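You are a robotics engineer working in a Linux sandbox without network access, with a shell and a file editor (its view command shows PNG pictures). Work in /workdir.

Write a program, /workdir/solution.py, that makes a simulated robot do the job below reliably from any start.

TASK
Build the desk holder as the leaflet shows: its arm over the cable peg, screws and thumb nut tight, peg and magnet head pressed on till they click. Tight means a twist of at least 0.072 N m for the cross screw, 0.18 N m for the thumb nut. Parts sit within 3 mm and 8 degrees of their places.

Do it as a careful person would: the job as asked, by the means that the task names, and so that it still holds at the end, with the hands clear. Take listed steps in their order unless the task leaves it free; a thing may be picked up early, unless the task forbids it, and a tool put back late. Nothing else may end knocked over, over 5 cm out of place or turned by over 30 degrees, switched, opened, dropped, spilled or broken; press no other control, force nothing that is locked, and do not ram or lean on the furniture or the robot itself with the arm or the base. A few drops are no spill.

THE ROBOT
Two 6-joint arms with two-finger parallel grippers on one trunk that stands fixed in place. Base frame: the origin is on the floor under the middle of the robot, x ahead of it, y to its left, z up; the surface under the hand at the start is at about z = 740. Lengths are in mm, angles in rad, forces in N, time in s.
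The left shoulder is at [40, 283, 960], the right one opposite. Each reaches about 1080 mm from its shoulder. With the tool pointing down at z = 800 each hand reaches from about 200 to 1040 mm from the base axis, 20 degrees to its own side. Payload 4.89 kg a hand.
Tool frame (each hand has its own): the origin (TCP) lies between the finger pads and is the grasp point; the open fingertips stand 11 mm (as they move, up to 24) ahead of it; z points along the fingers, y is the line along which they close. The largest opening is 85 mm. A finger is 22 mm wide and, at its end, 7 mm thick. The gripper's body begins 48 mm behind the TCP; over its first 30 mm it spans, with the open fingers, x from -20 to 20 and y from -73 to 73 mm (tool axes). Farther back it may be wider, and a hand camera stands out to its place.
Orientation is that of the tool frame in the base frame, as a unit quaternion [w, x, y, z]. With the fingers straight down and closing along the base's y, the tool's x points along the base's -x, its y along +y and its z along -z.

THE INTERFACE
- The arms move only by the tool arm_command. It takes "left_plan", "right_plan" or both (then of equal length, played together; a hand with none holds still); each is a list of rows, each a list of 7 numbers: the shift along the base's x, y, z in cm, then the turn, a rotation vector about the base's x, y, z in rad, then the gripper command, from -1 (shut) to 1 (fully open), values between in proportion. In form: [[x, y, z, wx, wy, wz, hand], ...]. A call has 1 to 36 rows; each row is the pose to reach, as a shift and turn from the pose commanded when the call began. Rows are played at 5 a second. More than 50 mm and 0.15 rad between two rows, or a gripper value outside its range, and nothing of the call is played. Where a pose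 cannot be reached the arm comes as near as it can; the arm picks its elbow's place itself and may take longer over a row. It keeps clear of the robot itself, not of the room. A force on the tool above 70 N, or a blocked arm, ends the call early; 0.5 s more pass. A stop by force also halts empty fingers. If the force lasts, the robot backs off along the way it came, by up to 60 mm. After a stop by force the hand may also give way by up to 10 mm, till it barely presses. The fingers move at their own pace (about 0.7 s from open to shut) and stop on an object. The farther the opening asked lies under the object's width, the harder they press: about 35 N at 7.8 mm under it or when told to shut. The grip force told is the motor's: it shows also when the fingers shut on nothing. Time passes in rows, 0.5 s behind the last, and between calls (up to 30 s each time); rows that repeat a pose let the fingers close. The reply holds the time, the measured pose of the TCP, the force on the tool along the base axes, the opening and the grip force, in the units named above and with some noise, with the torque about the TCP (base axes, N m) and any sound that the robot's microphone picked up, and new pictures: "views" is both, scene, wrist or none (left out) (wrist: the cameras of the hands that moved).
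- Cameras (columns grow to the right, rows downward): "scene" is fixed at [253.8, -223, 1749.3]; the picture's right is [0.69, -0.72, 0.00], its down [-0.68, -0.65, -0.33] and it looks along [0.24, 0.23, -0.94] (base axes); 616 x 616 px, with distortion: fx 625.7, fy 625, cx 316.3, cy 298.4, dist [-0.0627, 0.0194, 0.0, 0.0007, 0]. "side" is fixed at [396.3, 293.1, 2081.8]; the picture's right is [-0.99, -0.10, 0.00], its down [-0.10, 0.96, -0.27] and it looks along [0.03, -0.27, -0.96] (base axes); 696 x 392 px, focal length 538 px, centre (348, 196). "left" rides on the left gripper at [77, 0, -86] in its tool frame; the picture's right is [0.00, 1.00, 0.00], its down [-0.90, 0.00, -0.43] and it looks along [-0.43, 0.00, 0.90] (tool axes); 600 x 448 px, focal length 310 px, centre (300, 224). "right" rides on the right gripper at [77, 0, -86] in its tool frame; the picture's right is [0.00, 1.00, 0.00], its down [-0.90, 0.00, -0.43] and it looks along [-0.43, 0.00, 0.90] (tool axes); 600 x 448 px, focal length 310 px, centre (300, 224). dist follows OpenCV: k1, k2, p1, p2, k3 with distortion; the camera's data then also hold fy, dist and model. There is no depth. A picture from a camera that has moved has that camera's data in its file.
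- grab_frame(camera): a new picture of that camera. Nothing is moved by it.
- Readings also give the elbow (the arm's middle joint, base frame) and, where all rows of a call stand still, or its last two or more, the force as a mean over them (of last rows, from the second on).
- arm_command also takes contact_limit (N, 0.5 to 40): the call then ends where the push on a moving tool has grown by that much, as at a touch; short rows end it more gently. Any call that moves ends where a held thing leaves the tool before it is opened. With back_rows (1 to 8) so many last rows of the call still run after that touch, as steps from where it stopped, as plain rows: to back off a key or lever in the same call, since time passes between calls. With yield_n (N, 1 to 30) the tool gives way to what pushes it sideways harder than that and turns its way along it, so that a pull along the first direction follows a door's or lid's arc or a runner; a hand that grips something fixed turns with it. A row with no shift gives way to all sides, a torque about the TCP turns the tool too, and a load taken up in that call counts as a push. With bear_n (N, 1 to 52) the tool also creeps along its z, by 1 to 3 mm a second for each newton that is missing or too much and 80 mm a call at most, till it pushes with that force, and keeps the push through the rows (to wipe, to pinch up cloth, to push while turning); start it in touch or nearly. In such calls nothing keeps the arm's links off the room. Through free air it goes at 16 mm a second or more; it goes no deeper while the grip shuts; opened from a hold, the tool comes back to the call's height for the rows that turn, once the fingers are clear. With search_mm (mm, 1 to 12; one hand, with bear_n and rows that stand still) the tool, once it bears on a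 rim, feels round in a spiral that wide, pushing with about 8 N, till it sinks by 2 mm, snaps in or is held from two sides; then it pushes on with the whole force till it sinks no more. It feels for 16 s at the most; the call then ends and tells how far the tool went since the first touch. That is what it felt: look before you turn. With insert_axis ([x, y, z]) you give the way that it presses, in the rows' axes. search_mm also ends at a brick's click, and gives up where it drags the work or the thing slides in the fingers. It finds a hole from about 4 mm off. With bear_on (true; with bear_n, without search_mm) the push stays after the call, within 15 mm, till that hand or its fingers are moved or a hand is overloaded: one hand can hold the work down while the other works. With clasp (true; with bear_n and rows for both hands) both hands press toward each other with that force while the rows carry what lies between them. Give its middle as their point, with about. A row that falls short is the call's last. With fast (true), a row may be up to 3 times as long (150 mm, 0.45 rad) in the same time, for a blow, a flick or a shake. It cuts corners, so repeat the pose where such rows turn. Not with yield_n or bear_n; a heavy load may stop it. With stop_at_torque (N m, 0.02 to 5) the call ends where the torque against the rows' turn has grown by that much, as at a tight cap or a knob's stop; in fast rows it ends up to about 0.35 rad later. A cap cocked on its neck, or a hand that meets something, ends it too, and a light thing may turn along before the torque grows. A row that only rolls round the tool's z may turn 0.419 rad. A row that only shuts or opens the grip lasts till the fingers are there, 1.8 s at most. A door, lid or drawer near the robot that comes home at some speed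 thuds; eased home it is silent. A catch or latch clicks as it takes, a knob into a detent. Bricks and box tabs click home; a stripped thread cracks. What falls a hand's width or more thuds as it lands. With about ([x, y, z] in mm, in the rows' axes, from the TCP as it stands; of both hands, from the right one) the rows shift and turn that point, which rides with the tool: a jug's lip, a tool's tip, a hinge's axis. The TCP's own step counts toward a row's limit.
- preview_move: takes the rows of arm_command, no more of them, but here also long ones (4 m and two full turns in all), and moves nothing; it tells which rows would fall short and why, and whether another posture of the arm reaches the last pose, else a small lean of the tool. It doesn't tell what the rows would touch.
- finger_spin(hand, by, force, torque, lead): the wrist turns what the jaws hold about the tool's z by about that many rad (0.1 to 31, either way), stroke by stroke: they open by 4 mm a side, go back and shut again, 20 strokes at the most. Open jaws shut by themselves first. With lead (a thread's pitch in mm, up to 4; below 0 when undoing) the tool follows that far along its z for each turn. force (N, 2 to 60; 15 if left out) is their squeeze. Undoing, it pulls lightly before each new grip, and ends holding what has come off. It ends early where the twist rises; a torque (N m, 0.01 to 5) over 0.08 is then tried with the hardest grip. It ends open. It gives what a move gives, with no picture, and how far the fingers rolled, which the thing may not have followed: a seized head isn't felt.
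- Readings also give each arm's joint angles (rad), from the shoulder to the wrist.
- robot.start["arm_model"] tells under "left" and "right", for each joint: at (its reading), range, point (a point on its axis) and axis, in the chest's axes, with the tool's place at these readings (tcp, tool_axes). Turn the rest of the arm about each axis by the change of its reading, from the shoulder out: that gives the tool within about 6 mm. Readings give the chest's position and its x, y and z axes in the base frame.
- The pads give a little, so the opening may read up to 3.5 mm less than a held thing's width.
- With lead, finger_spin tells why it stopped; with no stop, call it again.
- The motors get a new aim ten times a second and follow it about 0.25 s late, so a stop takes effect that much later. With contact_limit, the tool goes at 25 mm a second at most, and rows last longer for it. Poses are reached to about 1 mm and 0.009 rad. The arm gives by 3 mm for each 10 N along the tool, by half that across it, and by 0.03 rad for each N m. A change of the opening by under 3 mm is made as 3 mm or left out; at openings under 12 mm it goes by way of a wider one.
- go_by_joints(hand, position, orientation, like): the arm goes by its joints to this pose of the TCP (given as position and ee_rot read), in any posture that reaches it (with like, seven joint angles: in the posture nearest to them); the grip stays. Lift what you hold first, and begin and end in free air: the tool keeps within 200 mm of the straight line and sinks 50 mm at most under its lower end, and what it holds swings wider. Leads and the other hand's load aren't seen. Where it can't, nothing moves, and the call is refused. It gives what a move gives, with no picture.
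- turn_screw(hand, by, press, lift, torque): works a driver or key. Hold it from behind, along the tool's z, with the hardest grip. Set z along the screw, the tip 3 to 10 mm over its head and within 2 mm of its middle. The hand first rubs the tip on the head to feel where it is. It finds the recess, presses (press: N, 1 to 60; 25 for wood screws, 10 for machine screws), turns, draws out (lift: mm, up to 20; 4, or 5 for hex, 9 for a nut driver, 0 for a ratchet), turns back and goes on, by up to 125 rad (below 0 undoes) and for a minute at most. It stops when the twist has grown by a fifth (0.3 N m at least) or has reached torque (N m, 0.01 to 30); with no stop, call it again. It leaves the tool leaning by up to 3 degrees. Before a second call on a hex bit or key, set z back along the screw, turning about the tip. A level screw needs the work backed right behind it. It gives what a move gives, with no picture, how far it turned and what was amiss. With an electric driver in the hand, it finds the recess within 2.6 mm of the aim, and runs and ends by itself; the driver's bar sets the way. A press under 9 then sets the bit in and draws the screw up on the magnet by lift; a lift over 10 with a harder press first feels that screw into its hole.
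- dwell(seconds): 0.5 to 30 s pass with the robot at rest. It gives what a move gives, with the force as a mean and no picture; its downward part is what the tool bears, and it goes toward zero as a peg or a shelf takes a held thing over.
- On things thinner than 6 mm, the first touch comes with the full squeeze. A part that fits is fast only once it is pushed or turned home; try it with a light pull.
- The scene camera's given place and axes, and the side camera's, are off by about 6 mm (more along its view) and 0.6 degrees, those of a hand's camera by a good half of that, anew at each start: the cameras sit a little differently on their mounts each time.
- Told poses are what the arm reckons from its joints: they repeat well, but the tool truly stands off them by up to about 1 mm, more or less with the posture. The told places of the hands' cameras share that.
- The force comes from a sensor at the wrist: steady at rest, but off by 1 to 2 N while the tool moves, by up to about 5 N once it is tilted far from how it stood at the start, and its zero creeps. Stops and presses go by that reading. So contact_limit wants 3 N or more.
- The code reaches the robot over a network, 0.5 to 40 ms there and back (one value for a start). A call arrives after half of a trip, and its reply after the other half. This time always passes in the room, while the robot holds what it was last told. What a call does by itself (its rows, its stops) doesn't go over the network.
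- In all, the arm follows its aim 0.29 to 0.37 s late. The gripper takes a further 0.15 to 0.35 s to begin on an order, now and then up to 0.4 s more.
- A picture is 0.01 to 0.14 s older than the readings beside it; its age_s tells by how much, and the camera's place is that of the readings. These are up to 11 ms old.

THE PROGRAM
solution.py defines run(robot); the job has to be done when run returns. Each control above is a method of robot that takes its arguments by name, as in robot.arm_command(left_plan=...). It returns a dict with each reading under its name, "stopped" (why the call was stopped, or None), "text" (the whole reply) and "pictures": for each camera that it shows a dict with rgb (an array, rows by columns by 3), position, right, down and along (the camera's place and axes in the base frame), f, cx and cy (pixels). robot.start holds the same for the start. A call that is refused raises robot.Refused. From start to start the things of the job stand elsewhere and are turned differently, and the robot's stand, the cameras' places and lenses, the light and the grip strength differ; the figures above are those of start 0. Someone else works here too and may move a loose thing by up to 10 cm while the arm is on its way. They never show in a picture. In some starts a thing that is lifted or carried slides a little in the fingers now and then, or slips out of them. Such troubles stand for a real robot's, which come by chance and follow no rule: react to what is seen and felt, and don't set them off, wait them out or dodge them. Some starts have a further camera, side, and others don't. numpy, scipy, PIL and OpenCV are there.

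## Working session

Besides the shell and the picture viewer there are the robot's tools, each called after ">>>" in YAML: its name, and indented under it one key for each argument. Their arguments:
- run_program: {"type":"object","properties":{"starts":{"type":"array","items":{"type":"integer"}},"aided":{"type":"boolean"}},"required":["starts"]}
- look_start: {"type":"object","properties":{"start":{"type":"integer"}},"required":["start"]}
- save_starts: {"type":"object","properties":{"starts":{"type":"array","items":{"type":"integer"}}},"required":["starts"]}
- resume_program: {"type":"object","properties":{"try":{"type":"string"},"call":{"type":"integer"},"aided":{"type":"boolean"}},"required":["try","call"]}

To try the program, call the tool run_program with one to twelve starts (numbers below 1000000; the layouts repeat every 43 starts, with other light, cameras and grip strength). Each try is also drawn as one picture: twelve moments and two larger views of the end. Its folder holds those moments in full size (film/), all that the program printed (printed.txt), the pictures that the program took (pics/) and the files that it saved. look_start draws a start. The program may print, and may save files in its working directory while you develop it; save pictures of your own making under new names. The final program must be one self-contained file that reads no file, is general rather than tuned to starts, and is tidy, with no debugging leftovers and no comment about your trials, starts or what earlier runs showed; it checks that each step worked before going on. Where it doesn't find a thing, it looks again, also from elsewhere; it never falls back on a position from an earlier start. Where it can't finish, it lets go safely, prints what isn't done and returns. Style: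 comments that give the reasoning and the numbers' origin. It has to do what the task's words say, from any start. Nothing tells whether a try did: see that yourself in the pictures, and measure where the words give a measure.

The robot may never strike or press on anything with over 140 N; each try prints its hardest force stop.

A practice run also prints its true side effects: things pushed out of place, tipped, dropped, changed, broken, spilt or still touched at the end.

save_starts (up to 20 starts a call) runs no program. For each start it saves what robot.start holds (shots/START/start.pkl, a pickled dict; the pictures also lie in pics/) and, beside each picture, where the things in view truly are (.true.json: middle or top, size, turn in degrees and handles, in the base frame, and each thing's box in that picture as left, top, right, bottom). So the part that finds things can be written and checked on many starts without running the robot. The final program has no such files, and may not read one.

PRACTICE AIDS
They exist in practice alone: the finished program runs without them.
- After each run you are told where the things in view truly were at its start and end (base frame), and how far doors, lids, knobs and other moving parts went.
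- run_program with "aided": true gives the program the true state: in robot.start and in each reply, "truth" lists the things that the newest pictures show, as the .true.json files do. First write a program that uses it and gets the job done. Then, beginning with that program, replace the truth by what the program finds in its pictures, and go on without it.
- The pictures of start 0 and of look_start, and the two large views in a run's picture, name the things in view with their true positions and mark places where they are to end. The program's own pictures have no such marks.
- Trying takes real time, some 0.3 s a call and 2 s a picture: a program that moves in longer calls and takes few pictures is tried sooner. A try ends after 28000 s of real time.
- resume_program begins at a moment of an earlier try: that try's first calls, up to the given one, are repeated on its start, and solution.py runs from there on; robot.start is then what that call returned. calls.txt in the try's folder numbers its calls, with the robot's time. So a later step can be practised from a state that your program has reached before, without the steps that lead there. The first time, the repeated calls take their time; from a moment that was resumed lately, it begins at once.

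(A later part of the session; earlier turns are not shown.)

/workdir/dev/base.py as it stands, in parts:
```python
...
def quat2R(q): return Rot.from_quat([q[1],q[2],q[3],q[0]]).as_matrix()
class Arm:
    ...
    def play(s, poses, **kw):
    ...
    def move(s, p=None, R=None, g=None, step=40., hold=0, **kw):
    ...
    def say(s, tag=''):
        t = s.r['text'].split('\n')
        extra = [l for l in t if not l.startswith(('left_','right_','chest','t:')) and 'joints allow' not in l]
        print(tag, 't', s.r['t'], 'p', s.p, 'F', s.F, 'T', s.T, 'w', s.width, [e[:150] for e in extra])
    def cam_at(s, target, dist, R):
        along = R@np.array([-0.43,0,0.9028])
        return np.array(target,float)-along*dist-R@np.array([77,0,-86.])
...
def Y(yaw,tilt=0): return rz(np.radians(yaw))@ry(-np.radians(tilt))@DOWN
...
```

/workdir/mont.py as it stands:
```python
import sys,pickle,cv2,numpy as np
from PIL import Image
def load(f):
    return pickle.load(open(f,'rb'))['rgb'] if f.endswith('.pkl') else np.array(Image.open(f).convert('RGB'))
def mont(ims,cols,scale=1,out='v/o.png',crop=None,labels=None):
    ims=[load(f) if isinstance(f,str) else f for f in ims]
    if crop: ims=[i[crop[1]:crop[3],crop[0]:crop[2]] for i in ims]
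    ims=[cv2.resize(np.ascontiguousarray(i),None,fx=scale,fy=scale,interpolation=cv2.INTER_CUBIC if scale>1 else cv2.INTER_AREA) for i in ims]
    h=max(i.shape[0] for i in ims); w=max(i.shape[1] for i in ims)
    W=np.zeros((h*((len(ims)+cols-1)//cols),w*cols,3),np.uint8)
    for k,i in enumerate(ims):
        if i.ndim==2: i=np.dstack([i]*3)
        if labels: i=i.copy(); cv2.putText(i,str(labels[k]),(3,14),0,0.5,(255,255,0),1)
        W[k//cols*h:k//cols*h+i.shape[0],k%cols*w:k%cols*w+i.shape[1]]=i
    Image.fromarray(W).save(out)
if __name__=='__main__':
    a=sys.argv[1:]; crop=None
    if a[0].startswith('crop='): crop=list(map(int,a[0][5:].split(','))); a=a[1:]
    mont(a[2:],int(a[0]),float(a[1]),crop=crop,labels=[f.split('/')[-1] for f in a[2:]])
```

```bash
cd /workdir; R=runs/011_start11; head -c -2400 $R/printed.txt | grep -v "cross screw "; python3 mont.py crop=180,170,420,410 6 1.3 $R/cover_{held,over,shaft,down,done}.pkl $R/arm_{held,over,down,done}.pkl $R/washer_{held,over,done}.pkl $R/nut_{held,over,done}.pkl $R/head_{held,over,done}.pkl
```

```text
bear t 267.0 p [550.7  99.1 937. ] F [-1.4  0.5  8.4] T [0.05 0.01 0.  ] w 29.0 []
turn t 271.1 p [549.4  99.5 936.3] F [-0.8 -0.4  8.9] T [ 0.12 -0.09  0.01] w 29.0 []
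rest t 272.4 p [549.4  99.6 936.3] F [-0.1 -0.2  9.4] T [0.04 0.01 0.01] w 29.0 []
out t 273.9 p [549.8  99.3 940.2] F [-0.4  0.  -1.1] T [ 0.02 -0.07  0.01] w 29.0 []
bear t 278.9 p [549.8  99.2 933.6] F [-1.2  0.6  9.8] T [0.05 0.06 0.01] w 29.0 []
turn t 281.8 p [550.   99.4 933.2] F [-1.1  0.   1.3] T [-0.01 -0.19 -0.13] w 29.0 ['stopped in row 13 (left hand): the torque grew by the amount asked; the commanded pose is now the measured one']
rest t 283.2 p [550.1  99.5 933.2] F [-0.4  0.   0.3] T [ 0.02 -0.06 -0.04] w 29.0 []
out t 284.7 p [550.2  99.4 940.7] F [-0.8 -0.1 -0.8] T [ 0.03 -0.13  0.  ] w 29.0 []
in t 295.6 p [504.5 325.7 987.8] F [-0.9 -0.2  0.7] T [ 0.04 -0.13  0.02] w 0.0 []
home t 297.3 p [505.3 325.6 979.7] F [-1.1 -0.4  1. ] T [ 0.07 -0.16  0.02] w 0.0 ["stopped in row 6 (left hand): the force on the tool changed by as much as was asked; the commanded pose now lies on the row's line, as far along as th"]
    cross screwdriver [502.0, 329.0, 854.0] 95.0 87 [751.0, 957.0]
at cover t 308.4 p [327.8 338.1 783. ] F [-0.4 -0.6 -0.6] T [ 0.08 -0.05  0.02] w 49.5 ["left hand out of reach, approached as far as the arm can: row 3 (row 3: the arm would meet the robot's body; short by 5.0 mm and 0.0 rad)"]
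grip t 310.7 p [327.7 338.  783. ] F [-0.7 -0.1 -0.7] T [ 0.02 -0.1   0.02] w 0.0 []
lift t 312.2 p [327.1 338.2 812.7] F [ 0.  0. -1.] T [-0.02  0.    0.  ] w 0.0 []
sq t 322.1 p [550.2 103.2 896.6] F [-0.3  0.1  0.1] T [ 0.01 -0.04  0.  ] w 0.0 []
shaft t 327.2 p [550.8 103.2 874.9] F [-0.7 -0.4 -0.1] T [ 0.07 -0.11  0.02] w 0.0 []
    foot cover [404.0, 255.0, 759.0] -88.0 0 [752.0, 766.0]
down t 333.6 p [550.9 103.3 795. ] F [-0.6 -0.1 -0.5] T [ 0.01 -0.07  0.02] w 0.0 ["stopped in row 29 (left hand): the force on the tool changed by as much as was asked; the commanded pose now lies on the row's line, as far along as t"]
    foot cover [404.0, 255.0, 759.0] -88.0 0 [752.0, 766.0]
at arm t 351.1 p [560.  -59.6 783.5] F [ 0.2 -0.2  0.5] T [0.03 0.03 0.  ] w 34.3 []
grip t 353.2 p [560.  -59.6 783.5] F [0.  0.5 0.7] T [-0.04  0.02 -0.01] w 20.8 []
lift t 354.7 p [560.  -59.6 813.5] F [-0.3  0.2 -0.4] T [-0.01 -0.04 -0.02] w 20.8 []
arm t 365.9 p [525.   70.3 896.8] F [ 0.5  0.2 -0.7] T [ 0.06 -0.02  0.  ] w 20.8 ["stopped in row 21 (right hand): the force on the tool changed by as much as was asked; the commanded pose now lies on the row's line, as far along as "]
    holder arm [525.0, 70.0, 886.0] -90.0 0 [873.0, 899.0]
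at washer t 376.0 p [445.  -60.  784.3] F [-0.3  0.  -0.2] T [ 0.01 -0.05  0.  ] w 37.0 []
grip t 378.1 p [445.  -60.  784.3] F [ 0.  -0.3 -0.1] T [ 0.05 -0.01  0.  ] w 22.1 []
lift t 379.6 p [444.9 -59.9 815. ] F [-0.2 -0.2 -0.1] T [ 0.04 -0.03 -0.02] w 22.1 []
washer t 390.5 p [549.7  70.  900.6] F [-0.4  0.1  0.8] T [ 0.01 -0.09 -0.0
```

View /workdir/v/o.png

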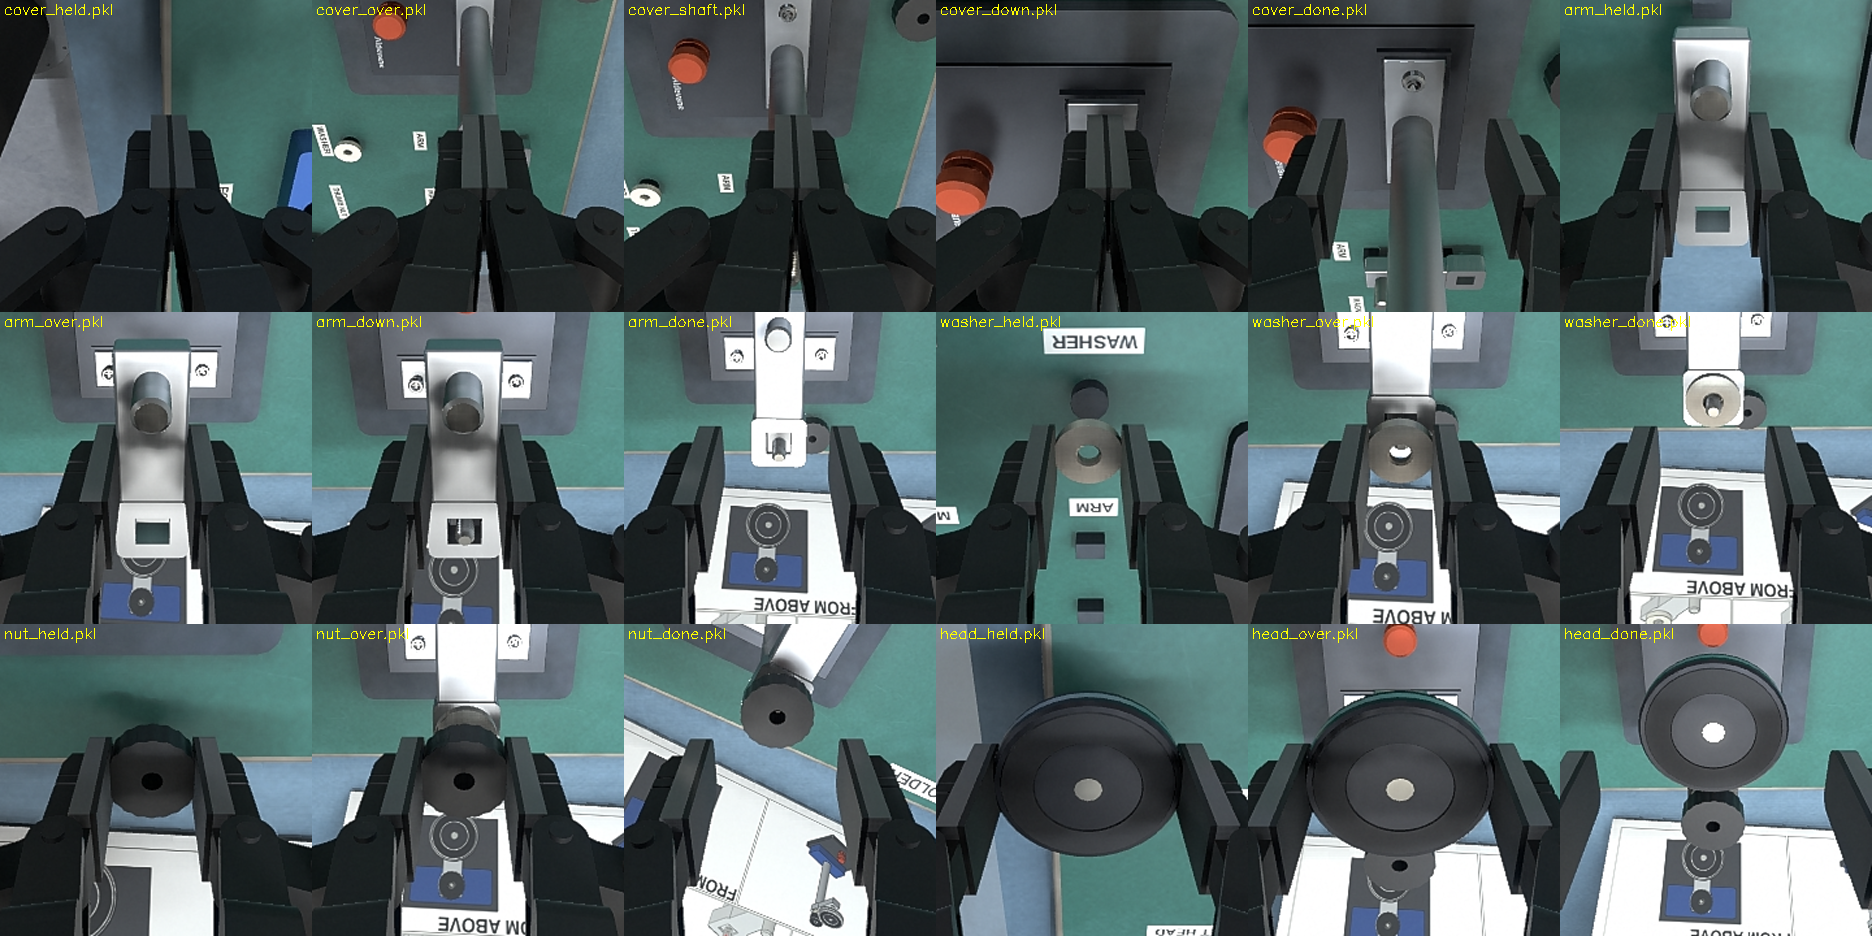

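```bash
cd /workdir
cat > dev/e5.py <<'E'
def run(robot):
    L, Rr = Arm(robot,'left'), Arm(robot,'right')
    park={'left':[400,640,1150],'right':[400,-640,1150]}
    L.move(park['left']); L.say()
    T={}
    def snap(A,n):
        r=robot.grab_frame(camera=A.name); P=dict(r['pictures'][A.name]); P['tp']=np.array(r[A.name+'_position']); P['tR']=quat2R(r[A.name+'_ee_rot']); P['width']=A.width; P['truth']=r['truth']
        pickle.dump(P,open(n+'.pkl','wb'))
        for t in r['truth']: T[t['name']]=t
    for t in robot.start['truth']: T[t['name']]=t
    Rr.move([600,0,1200],Y(0,-25)); snap(Rr,'over')
    O=np.array(T['weighted base']['centre'])-[40,0,6]; pickle.dump(O,open('O.pk','wb'))
    print(robot.preview_move(right_plan=[[0,0,-20,0,0,0,1],[60,0,-20,0,0,0,1],[0,0,0,0,0,0,1]]))
    print(robot.preview_move(right_plan=[[0,0,-20,0,0,0,1]]))
    for A,sg in ((Rr,-1),(L,1)):
        for k,(p,yaw,tilt) in enumerate([([100,sg*170,260],0,-25),([0,0,250],-sg*90,0),([0,0,250],0,0),([0,0,250],sg*90,0)]):
            A.move(O+p,Y(yaw,tilt),hold=1); snap(A,f'cal_{A.name}_{k}')
        A.move(O+[0,0,330],Y(0))
        c=np.array(T['flanged column']['centre'])
        name,pt,ah,w=('holder arm',O+[100.5,-130,13],19,24) if A is Rr else ('cross screwdriver',O+[18,255,0],176,31)
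        if np.hypot(*(c-pt+[30,0,0])[:2])>100 or A is L:
            p=pt+Z*ah; A.move([p[0],p[1],1082],g=w+14); A.move(p+Z*25,hold=1); A.move(p,step=10); A.move(g=0,hold=3); A.move(p+Z*30,step=8); A.move([p[0],p[1],1100])
            for k in range(8):
                snap(A,f'carry_{A.name}_{k}'); t=T[name]; print(name,A.r['t'],(np.array(t['centre'])-A.p).round(0),t['tilt'],A.width,A.r['stopped'])
                if A.width<5: break
                q=O+[0,-sg*50,348]; s=np.r_[p[:2],1100]
                A.play([(s+(q-s)*np.sin(np.pi*i/16)**2+Z*40*np.sin(np.pi*i/8)**2,A.cR,0) for i in range(1,17)],fast=True)
            if A.width>5: A.move(p+Z*80,hold=1); A.move(p,step=4,contact_limit=6); A.move(g=w+14,hold=2); A.move([p[0],p[1],1100])
            else: A.say()
        A.move(park[A.name],g=85)
    if O[0]==585:
        Rr.move([450,-100,1150],Y(0)); RB=Y(-90,64.5); L.move(L.cam_at([440,-100,1250],330,RB),RB,hold=2); snap(L,'grip_side'); pickle.dump((Rr.p,Rr.R),open('grip_side.pk','wb'))
        Rr.move(R=Y(-90),hold=2); snap(L,'grip_front'); pickle.dump((Rr.p,Rr.R),open('grip_front.pk','wb'))
E
cat dev/base.py dev/e5.py > solution.py
```

```text
(no output)
```

>>> run_program:
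  starts: [7,9,10,18,22,25,35,4]
  aided: true

```text
start 7: the program crashed; ended at 7 s after 3 calls; force stops 0; side effects: none; picture: runs/012_start7/film.png
truly, at the start (base frame, mm): flanged column middle [744.0, -202.0, 815.0], turned 81.0 degrees; foot cover middle [458.0, -202.0, 759.0], turned -166.0 degrees; holder arm middle [660.0, -160.0, 773.0], turned -90.0 degrees; nylon washer middle [545.0, -160.0, 762.0], turned -90.0 degrees; cross screw middle [565.0, 140.0, 771.0], turned -90.0 degrees; cross screw middle [565.0, 90.0, 771.0], turned -90.0 degrees; thumb nut middle [446.0, -74.0, 759.0], turned -177.0 degrees; magnet head middle [631.0, -350.0, 756.0], turned -110.0 degrees; cable peg middle [508.0, -325.0, 764.0], turned -75.0 degrees; cross screwdriver middle [603.0, 229.0, 854.0], turned 81.0 degrees; weighted base middle [625.0, -30.0, 758.0], turned -90.0 degrees; desk holder pallet middle [585.0, -30.0, 781.0], turned -90.0 degrees; desk holder leaflet middle [908.0, 46.0, 873.0], turned -85.0 degrees; green-sealed box middle [698.0, 435.0, 807.0], turned -90.0 degrees; red-sealed box middle [756.0, 433.0, 807.0], turned -90.0 degrees; blue-sealed box middle [814.0, 435.0, 807.0], turned -90.0 degrees
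truly, at the end (base frame, mm): flanged column middle [744.0, -202.0, 815.0], turned 81.0 degrees; foot cover middle [458.0, -202.0, 759.0], turned -166.0 degrees; holder arm middle [660.0, -160.0, 773.0], turned -90.0 degrees; nylon washer middle [545.0, -160.0, 762.0], turned -90.0 degrees; cross screw middle [565.0, 140.0, 771.0], turned -90.0 degrees; cross screw middle [565.0, 90.0, 771.0], turned -90.0 degrees; thumb nut middle [446.0, -74.0, 759.0], turned -177.0 degrees; magnet head middle [631.0, -350.0, 756.0], turned -110.0 degrees; cable peg middle [508.0, -325.0, 764.0], turned -75.0 degrees; cross screwdriver middle [603.0, 229.0, 854.0], turned 81.0 degrees; weighted base middle [625.0, -30.0, 758.0], turned -90.0 degrees; desk holder pallet middle [585.0, -30.0, 781.0], turned -90.0 degrees
 t 3.5 p [ 400.   639.5 1150.2] F [-0.7  0.9 -1.2] T [-0.1  -0.09  0.  ] w 85.2 []
Traceback (most recent call last):
  File "solution.py", line 74, in run
    Rr.move([600,0,1200],Y(0,-25)); snap(Rr,'over')
                                    ~~~~^^^^^^^^^^^
  File "solution.py", line 70, in snap
    r=robot.grab_frame(camera=A.name); P=dict(r['pictures'][A.name]); P['tp']=np.array(r[A.name+'_position']); P['tR']=quat2R(r[A.name+'_ee_rot']); P['width']=A.width; P['truth']=r['truth']
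                                                                                       ~^^^^^^^^^^^^^^^^^^^^
KeyError: 'right_position'

start 9: the program crashed; ended at 6 s after 3 calls; force stops 0; side effects: none; picture: runs/012_start9/film.png
truly, at the start (base frame, mm): flanged column middle [539.0, 219.0, 815.0], turned -106.0 degrees; foot cover middle [286.0, 209.0, 759.0], turned 69.0 degrees; holder arm middle [460.0, -110.0, 773.0], turned -90.0 degrees; nylon washer middle [345.0, -110.0, 762.0], turned -90.0 degrees; cross screw middle [365.0, 190.0, 771.0], turned -90.0 degrees; cross screw middle [365.0, 140.0, 771.0], turned -90.0 degrees; thumb nut middle [329.0, -41.0, 759.0], turned -62.0 degrees; magnet head middle [281.0, -266.0, 761.0], turned -57.0 degrees; cable peg middle [588.0, -6.0, 752.0], turned -142.0 degrees; blue-sealed box middle [614.0, 485.0, 807.0], turned -90.0 degrees; red-sealed box middle [556.0, 483.0, 807.0], turned -90.0 degrees; cross screwdriver middle [403.0, 278.0, 854.0], turned 81.0 degrees; desk holder leaflet middle [698.0, -57.0, 873.0], turned -94.0 degrees; orange-sealed box middle [672.0, 483.0, 807.0], turned -90.0 degrees; green-sealed box middle [498.0, 485.0, 807.0], turned -90.0 degrees; ribbed foam stand middle [585.0, 485.0, 757.0], turned -90.0 degrees
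truly, at the end (base frame, mm): flanged column middle [539.0, 219.0, 815.0], turned -106.0 degrees; foot cover middle [286.0, 209.0, 759.0], turned 69.0 degrees; holder arm middle [460.0, -110.0, 773.0], turned -90.0 degrees; nylon washer middle [345.0, -110.0, 762.0], turned -90.0 degrees; cross screw middle [365.0, 190.0, 771.0], turned -90.0 degrees; cross screw middle [365.0, 140.0, 771.0], turned -90.0 degrees; thumb nut middle [329.0, -41.0, 759.0], turned -62.0 degrees; magnet head middle [281.0, -266.0, 761.0], turned -57.0 degrees; cable peg middle [588.0, -6.0, 752.0], turned -142.0 degrees; desk holder leaflet middle [698.0, -57.0, 873.0], turned -94.0 degrees; green-sealed box middle [498.0, 485.0, 807.0], turned -90.0 degrees; red-sealed box middle [556.0, 483.0, 807.0], turned -90.0 degrees; export carton back bottom flap middle [496.0, 735.0, 751.0], turned to 0.0 degrees (shut 90.0, open 0.0); export carton right bottom flap middle [500.0, 705.0, 744.0], turned to -0.0 degrees (shut 90.0, open 0.0); weighted base middle [425.0, 20.0, 758.0], turned -90.0 degrees; blue-sealed box middle [614.0, 485.0, 807.0], turned -90.0 degrees
truly, parts that move: export carton back bottom flap turns from 90 (shut) to 0 (open) degrees: 0 at the start, 0 to 0 on the way, 0 at the end; export carton right bottom flap turns from 90 (shut) to 0 (open) degrees: -0 at the start, -0 to -0 on the way, -0 at the end
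 t 2.4 p [ 399.4  639.7 1150. ] F [-0.1  0.5  0.2] T [-0.06  0.    0.01] w 85.3 []
Traceback (most recent call last):
  File "solution.py", line 74, in run
    Rr.move([600,0,1200],Y(0,-25)); snap(Rr,'over')
                                    ~~~~^^^^^^^^^^^
  File "solution.py", line 70, in snap
    r=robot.grab_frame(camera=A.name); P=dict(r['pictures'][A.name]); P['tp']=np.array(r[A.name+'_position']); P['tR']=quat2R(r[A.name+'_ee_rot']); P['width']=A.width; P['truth']=r['truth']
                                                                                       ~^^^^^^^^^^^^^^^^^^^^
KeyError: 'right_position'

start 10: the program crashed; ended at 6 s after 3 calls; force stops 0; side effects: none; picture: runs/012_start10/film.png
truly, at the start (base frame, mm): flanged column middle [588.0, 226.0, 815.0], turned 82.0 degrees; foot cover middle [286.0, 190.0, 759.0], turned 124.0 degrees; holder arm middle [510.0, -60.0, 773.0], turned -90.0 degrees; nylon washer middle [395.0, -60.0, 762.0], turned -90.0 degrees; thumb nut middle [460.0, -248.0, 753.0], turned 54.0 degrees; magnet head middle [365.0, -6.0, 761.0], turned 1.0 degrees; cable peg middle [287.0, -70.0, 764.0], turned -130.0 degrees; blue-sealed box middle [664.0, 535.0, 807.0], turned -90.0 degrees; red-sealed box middle [606.0, 533.0, 807.0], turned -90.0 degrees; cross screwdriver middle [453.0, 328.0, 854.0], turned 81.0 degrees; orange-sealed box middle [722.0, 533.0, 807.0], turned -90.0 degrees; desk holder leaflet middle [740.0, 208.0, 873.0], turned -91.0 degrees; green-sealed box middle [548.0, 535.0, 807.0], turned -90.0 degrees; ribbed foam stand middle [635.0, 535.0, 757.0], turned -90.0 degrees; weighted base middle [475.0, 70.0, 758.0], turned -90.0 degrees; desk holder pallet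 middle [435.0, 70.0, 781.0], turned -90.0 degrees
truly, at the end (base frame, mm): flanged column middle [588.0, 226.0, 815.0], turned 82.0 degrees; foot cover middle [286.0, 190.0, 759.0], turned 124.0 degrees; holder arm middle [510.0, -60.0, 773.0], turned -90.0 degrees; nylon washer middle [395.0, -60.0, 762.0], turned -90.0 degrees; cross screw middle [415.0, 240.0, 771.0], turned -90.0 degrees; cross screw middle [415.0, 190.0, 771.0], turned -90.0 degrees; thumb nut middle [460.0, -248.0, 753.0], turned 54.0 degrees; magnet head middle [365.0, -6.0, 761.0], turned 1.0 degrees; cable peg middle [287.0, -70.0, 764.0], turned -130.0 degrees; green-sealed box middle [548.0, 535.0, 807.0], turned -90.0 degrees; red-sealed box middle [606.0, 533.0, 807.0], turned -90.0 degrees; cross screwdriver middle [453.0, 328.0, 854.0], turned 81.0 degrees; desk holder leaflet middle [740.0, 208.0, 873.0], turned -91.0 degrees; weighted base middle [475.0, 70.0, 758.0], turned -90.0 degrees; blue-sealed box middle [664.0, 535.0, 807.0], turned -90.0 degrees; export carton right bottom flap middle [550.0, 755.0, 744.0], turned to -0.0 degrees (shut 90.0, open 0.0)
truly, parts that move: export carton right bottom flap turns from 90 (shut) to 0 (open) degrees: -0 at the start, -0 to -0 on the way, -0 at the end; export carton back bottom flap turns from 90 (shut) to 0 (open) degrees: 0 at the start, 0 to 0 on the way, 0 at the end
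 t 2.7 p [ 399.3  639.9 1149.7] F [-0.1  0.4 -0.8] T [-0.04 -0.02  0.  ] w 85.3 []
Traceback (most recent call last):
  File "solution.py", line 74, in run
    Rr.move([600,0,1200],Y(0,-25)); snap(Rr,'over')
                                    ~~~~^^^^^^^^^^^
  File "solution.py", line 70, in snap
    r=robot.grab_frame(camera=A.name); P=dict(r['pictures'][A.name]); P['tp']=np.array(r[A.name+'_position']); P['tR']=quat2R(r[A.name+'_ee_rot']); P['width']=A.width; P['truth']=r['truth']
                                                                                       ~^^^^^^^^^^^^^^^^^^^^
KeyError: 'right_position'

start 18: the program crashed; ended at 6 s after 3 calls; force stops 0; side effects: none; picture: runs/012_start18/film.png
truly, at the start (base frame, mm): flanged column middle [403.0, 68.0, 815.0], turned 92.0 degrees; foot cover middle [431.0, 213.0, 759.0], turned -105.0 degrees; holder arm middle [610.0, -110.0, 773.0], turned -90.0 degrees; nylon washer middle [495.0, -110.0, 762.0], turned -90.0 degrees; cross screw middle [515.0, 190.0, 771.0], turned -90.0 degrees; cross screw middle [515.0, 140.0, 771.0], turned -90.0 degrees; thumb nut middle [687.0, -85.0, 759.0], turned 134.0 degrees; magnet head middle [542.0, -296.0, 759.0], turned 47.0 degrees; cable peg middle [384.0, -136.0, 764.0], turned 39.0 degrees; cross screwdriver middle [553.0, 278.0, 854.0], turned 81.0 degrees; green-sealed box middle [648.0, 485.0, 807.0], turned -90.0 degrees; weighted base middle [575.0, 20.0, 758.0], turned -90.0 degrees; red-sealed box middle [706.0, 483.0, 807.0], turned -90.0 degrees; desk holder pallet middle [535.0, 20.0, 781.0], turned -90.0 degrees; blue-sealed box middle [764.0, 485.0, 807.0], turned -90.0 degrees; desk holder leaflet middle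 [865.0, 11.0, 873.0], turned -95.0 degrees
truly, at the end (base frame, mm): flanged column middle [403.0, 68.0, 815.0], turned 92.0 degrees; foot cover middle [431.0, 213.0, 759.0], turned -105.0 degrees; holder arm middle [610.0, -110.0, 773.0], turned -90.0 degrees; nylon washer middle [495.0, -110.0, 762.0], turned -90.0 degrees; cross screw middle [515.0, 190.0, 771.0], turned -90.0 degrees; cross screw middle [515.0, 140.0, 771.0], turned -90.0 degrees; thumb nut middle [687.0, -85.0, 759.0], turned 134.0 degrees; magnet head middle [542.0, -296.0, 759.0], turned 47.0 degrees; cable peg middle [384.0, -136.0, 764.0], turned 39.0 degrees; cross screwdriver middle [553.0, 278.0, 854.0], turned 81.0 degrees; weighted base middle [575.0, 20.0, 758.0], turned -90.0 degrees
 t 3.2 p [ 399.5  639.7 1150.2] F [ 0.   0.7 -0.3] T [-0.09  0.02  0.04] w 85.1 []
Traceback (most recent call last):
  File "solution.py", line 74, in run
    Rr.move([600,0,1200],Y(0,-25)); snap(Rr,'over')
                                    ~~~~^^^^^^^^^^^
  File "solution.py", line 70, in snap
    r=robot.grab_frame(camera=A.name); P=dict(r['pictures'][A.name]); P['tp']=np.array(r[A.name+'_position']); P['tR']=quat2R(r[A.name+'_ee_rot']); P['width']=A.width; P['truth']=r['truth']
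                                                                                       ~^^^^^^^^^^^^^^^^^^^^
KeyError: 'right_position'

start 22: the program crashed; ended at 4 s after 3 calls; force stops 0; side effects: none; picture: runs/012_start22/film.png
truly, at the start (base frame, mm): flanged column middle [414.0, 334.0, 815.0], turned 83.0 degrees; foot cover middle [337.0, 328.0, 759.0], turned -131.0 degrees; holder arm middle [560.0, -10.0, 773.0], turned -90.0 degrees; nylon washer middle [445.0, -10.0, 762.0], turned -90.0 degrees; cross screw middle [465.0, 290.0, 771.0], turned -90.0 degrees; cross screw middle [465.0, 240.0, 771.0], turned -90.0 degrees; thumb nut middle [430.0, 107.0, 759.0], turned -12.0 degrees; magnet head middle [610.0, -128.0, 761.0], turned 132.0 degrees; cable peg middle [691.0, -56.0, 752.0], turned -40.0 degrees; cross screwdriver middle [503.0, 379.0, 854.0], turned 81.0 degrees; green-sealed box middle [598.0, 585.0, 807.0], turned -90.0 degrees; red-sealed box middle [656.0, 583.0, 807.0], turned -90.0 degrees; blue-sealed box middle [714.0, 585.0, 807.0], turned -90.0 degrees; ribbed foam stand middle [685.0, 585.0, 757.0], turned -90.0 degrees; orange-sealed box middle [772.0, 583.0, 807.0], turned -90.0 degrees; weighted base middle [525.0, 120.0, 758.0], turned -90.0 degrees
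truly, at the end (base frame, mm): flanged column middle [414.0, 334.0, 815.0], turned 83.0 degrees; foot cover middle [337.0, 328.0, 759.0], turned -131.0 degrees; holder arm middle [560.0, -10.0, 773.0], turned -90.0 degrees; nylon washer middle [445.0, -10.0, 762.0], turned -90.0 degrees; cross screw middle [465.0, 290.0, 771.0], turned -90.0 degrees; cross screw middle [465.0, 240.0, 771.0], turned -90.0 degrees; thumb nut middle [430.0, 107.0, 759.0], turned -12.0 degrees; magnet head middle [610.0, -128.0, 761.0], turned 132.0 degrees; cable peg middle [691.0, -56.0, 752.0], turned -40.0 degrees; green-sealed box middle [598.0, 585.0, 807.0], turned -90.0 degrees; cross screwdriver middle [503.0, 379.0, 854.0], turned 81.0 degrees; red-sealed box middle [656.0, 583.0, 807.0], turned -90.0 degrees; desk holder leaflet middle [820.0, 88.0, 873.0], turned -92.0 degrees
 t 2.1 p [ 400.1  640.1 1150.6] F [ 0.5 -0.8 -0.2] T [ 0.12  0.05 -0.02] w 85.2 []
Traceback (most recent call last):
  File "solution.py", line 74, in run
    Rr.move([600,0,1200],Y(0,-25)); snap(Rr,'over')
                                    ~~~~^^^^^^^^^^^
  File "solution.py", line 70, in snap
    r=robot.grab_frame(camera=A.name); P=dict(r['pictures'][A.name]); P['tp']=np.array(r[A.name+'_position']); P['tR']=quat2R(r[A.name+'_ee_rot']); P['width']=A.width; P['truth']=r['truth']
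                                                                                       ~^^^^^^^^^^^^^^^^^^^^
KeyError: 'right_position'

start 25: the program crashed; ended at 5 s after 3 calls; force stops 0; side effects: pressed on asm shelf with the arm or base; picture: runs/012_start25/film.png
truly, at the start (base frame, mm): flanged column middle [529.0, 245.0, 815.0], turned -29.0 degrees; foot cover middle [350.0, 247.0, 759.0], turned 108.0 degrees; holder arm middle [510.0, -110.0, 773.0], turned -90.0 degrees; nylon washer middle [395.0, -110.0, 762.0], turned -90.0 degrees; cross screw middle [415.0, 190.0, 771.0], turned -90.0 degrees; cross screw middle [415.0, 140.0, 771.0], turned -90.0 degrees; thumb nut middle [607.0, -35.0, 753.0], turned -89.0 degrees; magnet head middle [581.0, -260.0, 761.0], turned 2.0 degrees; cable peg middle [382.0, 39.0, 764.0], turned -45.0 degrees; cross screwdriver middle [453.0, 278.0, 854.0], turned 81.0 degrees; green-sealed box middle [548.0, 485.0, 807.0], turned -90.0 degrees; red-sealed box middle [606.0, 483.0, 807.0], turned -90.0 degrees; blue-sealed box middle [664.0, 485.0, 807.0], turned -90.0 degrees; orange-sealed box middle [722.0, 483.0, 807.0], turned -90.0 degrees; ribbed foam stand middle [635.0, 485.0, 757.0], turned -90.0 degrees; weighted base middle [475.0, 20.0, 758.0], turned -90.0 degrees
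truly, at the end (base frame, mm): flanged column middle [529.0, 245.0, 815.0], turned -29.0 degrees; foot cover middle [350.0, 247.0, 759.0], turned 108.0 degrees; holder arm middle [510.0, -110.0, 773.0], turned -90.0 degrees; nylon washer middle [395.0, -110.0, 762.0], turned -90.0 degrees; cross screw middle [415.0, 190.0, 771.0], turned -90.0 degrees; cross screw middle [415.0, 140.0, 771.0], turned -90.0 degrees; thumb nut middle [607.0, -35.0, 753.0], turned -89.0 degrees; magnet head middle [581.0, -260.0, 761.0], turned 2.0 degrees; cable peg middle [382.0, 39.0, 764.0], turned -45.0 degrees; green-sealed box middle [548.0, 485.0, 807.0], turned -90.0 degrees; desk holder leaflet middle [749.0, 87.0, 873.0], turned -85.0 degrees; red-sealed box middle [606.0, 483.0, 807.0], turned -90.0 degrees; export carton back bottom flap middle [546.0, 735.0, 751.0], turned to 0.0 degrees (shut 90.0, open 0.0); export carton right bottom flap middle [550.0, 705.0, 744.0], turned to -0.0 degrees (shut 90.0, open 0.0); weighted base middle [475.0, 20.0, 758.0], turned -90.0 degrees
truly, parts that move: export carton back bottom flap turns from 90 (shut) to 0 (open) degrees: 0 at the start, 0 to 0 on the way, 0 at the end; export carton right bottom flap turns from 90 (shut) to 0 (open) degrees: -0 at the start, -0 to -0 on the way, -0 at the end
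 t 2.5 p [ 398.9  640.1 1150.2] F [-0.1 -0.1 -0.1] T [0.04 0.   0.01] w 85.2 []
Traceback (most recent call last):
  File "solution.py", line 74, in run
    Rr.move([600,0,1200],Y(0,-25)); snap(Rr,'over')
                                    ~~~~^^^^^^^^^^^
  File "solution.py", line 70, in snap
    r=robot.grab_frame(camera=A.name); P=dict(r['pictures'][A.name]); P['tp']=np.array(r[A.name+'_position']); P['tR']=quat2R(r[A.name+'_ee_rot']); P['width']=A.width; P['truth']=r['truth']
                                                                                       ~^^^^^^^^^^^^^^^^^^^^
KeyError: 'right_position'

start 35: the program crashed; ended at 5 s after 3 calls; force stops 0; side effects: none; picture: runs/012_start35/film.png
truly, at the start (base frame, mm): flanged column middle [546.0, 254.0, 815.0], turned 95.0 degrees; foot cover middle [303.0, 195.0, 759.0], turned -118.0 degrees; holder arm middle [510.0, -60.0, 773.0], turned -90.0 degrees; nylon washer middle [395.0, -60.0, 762.0], turned -90.0 degrees; cross screw middle [415.0, 240.0, 771.0], turned -90.0 degrees; cross screw middle [415.0, 190.0, 771.0], turned -90.0 degrees; thumb nut middle [362.0, 94.0, 759.0], turned -9.0 degrees; magnet head middle [460.0, -140.0, 761.0], turned 103.0 degrees; cable peg middle [253.0, 99.0, 750.0], turned 90.0 degrees; cross screwdriver middle [453.0, 329.0, 854.0], turned 81.0 degrees; green-sealed box middle [548.0, 535.0, 807.0], turned -90.0 degrees; red-sealed box middle [606.0, 533.0, 807.0], turned -90.0 degrees; blue-sealed box middle [664.0, 535.0, 807.0], turned -90.0 degrees; orange-sealed box middle [722.0, 533.0, 807.0], turned -90.0 degrees; ribbed foam stand middle [635.0, 535.0, 757.0], turned -90.0 degrees; desk holder leaflet middle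 [726.0, 128.0, 873.0], turned -91.0 degrees
truly, at the end (base frame, mm): flanged column middle [546.0, 254.0, 815.0], turned 95.0 degrees; foot cover middle [303.0, 195.0, 759.0], turned -118.0 degrees; holder arm middle [510.0, -60.0, 773.0], turned -90.0 degrees; nylon washer middle [395.0, -60.0, 762.0], turned -90.0 degrees; cross screw middle [415.0, 240.0, 771.0], turned -90.0 degrees; cross screw middle [415.0, 190.0, 771.0], turned -90.0 degrees; thumb nut middle [362.0, 94.0, 759.0], turned -9.0 degrees; magnet head middle [460.0, -140.0, 761.0], turned 103.0 degrees; cable peg middle [253.0, 99.0, 750.0], turned 90.0 degrees; green-sealed box middle [548.0, 535.0, 807.0], turned -90.0 degrees; desk holder leaflet middle [726.0, 128.0, 873.0], turned -91.0 degrees; red-sealed box middle [606.0, 533.0, 807.0], turned -90.0 degrees; cross screwdriver middle [453.0, 329.0, 854.0], turned 81.0 degrees; blue-sealed box middle [664.0, 535.0, 807.0], turned -90.0 degrees; export carton right bottom flap middle [550.0, 755.0, 744.0], turned to -0.0 degrees (shut 90.0, open 0.0); export carton back bottom flap middle [546.0, 785.0, 751.0], turned to 0.0 degrees (shut 90.0, open 0.0)
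truly, parts that move: export carton right bottom flap turns from 90 (shut) to 0 (open) degrees: -0 at the start, -0 to -0 on the way, -0 at the end; export carton back bottom flap turns from 90 (shut) to 0 (open) degrees: 0 at the start, 0 to 0 on the way, 0 at the end
 t 2.5 p [ 399.3  640.  1150.2] F [-0.1  0.1  0. ] T [-0.03 -0.01  0.04] w 85.0 []
Traceback (most recent call last):
  File "solution.py", line 74, in run
    Rr.move([600,0,1200],Y(0,-25)); snap(Rr,'over')
                                    ~~~~^^^^^^^^^^^
  File "solution.py", line 70, in snap
    r=robot.grab_frame(camera=A.name); P=dict(r['pictures'][A.name]); P['tp']=np.array(r[A.name+'_position']); P['tR']=quat2R(r[A.name+'_ee_rot']); P['width']=A.width; P['truth']=r['truth']
                                                                                       ~^^^^^^^^^^^^^^^^^^^^
KeyError: 'right_position'

start 4: the program crashed; ended at 6 s after 3 calls; force stops 0; side effects: none; picture: runs/012_start4/film.png
truly, at the start (base frame, mm): flanged column middle [668.0, 64.0, 815.0], turned 93.0 degrees; foot cover middle [377.0, -78.0, 759.0], turned -76.0 degrees; holder arm middle [610.0, -160.0, 773.0], turned -90.0 degrees; nylon washer middle [495.0, -160.0, 762.0], turned -90.0 degrees; cross screw middle [515.0, 140.0, 771.0], turned -90.0 degrees; cross screw middle [515.0, 90.0, 771.0], turned -90.0 degrees; thumb nut middle [380.0, 25.0, 759.0], turned 64.0 degrees; magnet head middle [467.0, -330.0, 761.0], turned 12.0 degrees; cable peg middle [631.0, -279.0, 764.0], turned -133.0 degrees; cross screwdriver middle [553.0, 228.0, 854.0], turned 81.0 degrees; green-sealed box middle [648.0, 435.0, 807.0], turned -90.0 degrees; red-sealed box middle [706.0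, 433.0, 807.0], turned -90.0 degrees; blue-sealed box middle [764.0, 435.0, 807.0], turned -90.0 degrees; orange-sealed box middle [822.0, 433.0, 807.0], turned -90.0 degrees; weighted base middle [575.0, -30.0, 758.0], turned -90.0 degrees; ribbed foam stand middle [735.0, 435.0, 757.0], turned -90.0 degrees
truly, at the end (base frame, mm): flanged column middle [668.0, 64.0, 815.0], turned 93.0 degrees; foot cover middle [377.0, -78.0, 759.0], turned -76.0 degrees; holder arm middle [610.0, -160.0, 773.0], turned -90.0 degrees; nylon washer middle [495.0, -160.0, 762.0], turned -90.0 degrees; cross screw middle [515.0, 140.0, 771.0], turned -90.0 degrees; cross screw middle [515.0, 90.0, 771.0], turned -90.0 degrees; thumb nut middle [380.0, 25.0, 759.0], turned 64.0 degrees; magnet head middle [467.0, -330.0, 761.0], turned 12.0 degrees; cable peg middle [631.0, -279.0, 764.0], turned -133.0 degrees; cross screwdriver middle [553.0, 228.0, 854.0], turned 81.0 degrees; weighted base middle [575.0, -30.0, 758.0], turned -90.0 degrees
 t 3.5 p [ 399.5  640.3 1149.6] F [ 0.2  0.1 -0.4] T [0.   0.   0.02] w 85.2 []
Traceback (most recent call last):
  File "solution.py", line 74, in run
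    Rr.move([600,0,1200],Y(0,-25)); snap(Rr,'over')
                                    ~~~~^^^^^^^^^^^
  File "solution.py", line 70, in snap
    r=robot.grab_frame(camera=A.name); P=dict(r['pictures'][A.name]); P['tp']=np.array(r[A.name+'_position']); P['tR']=quat2R(r[A.name+'_ee_rot']); P['width']=A.width; P['truth']=r['truth']
                                                                                       ~^^^^^^^^^^^^^^^^^^^^
KeyError: 'right_position'
```

```bash
cd /workdir; ls runs
```

```text
003_start3
004_start11
005_start11
006_start11
007_start11
008_start11
009_start11
010_start11
011_start11
012_start10
012_start18
012_start22
012_start25
012_start35
012_start4
012_start7
012_start9
```

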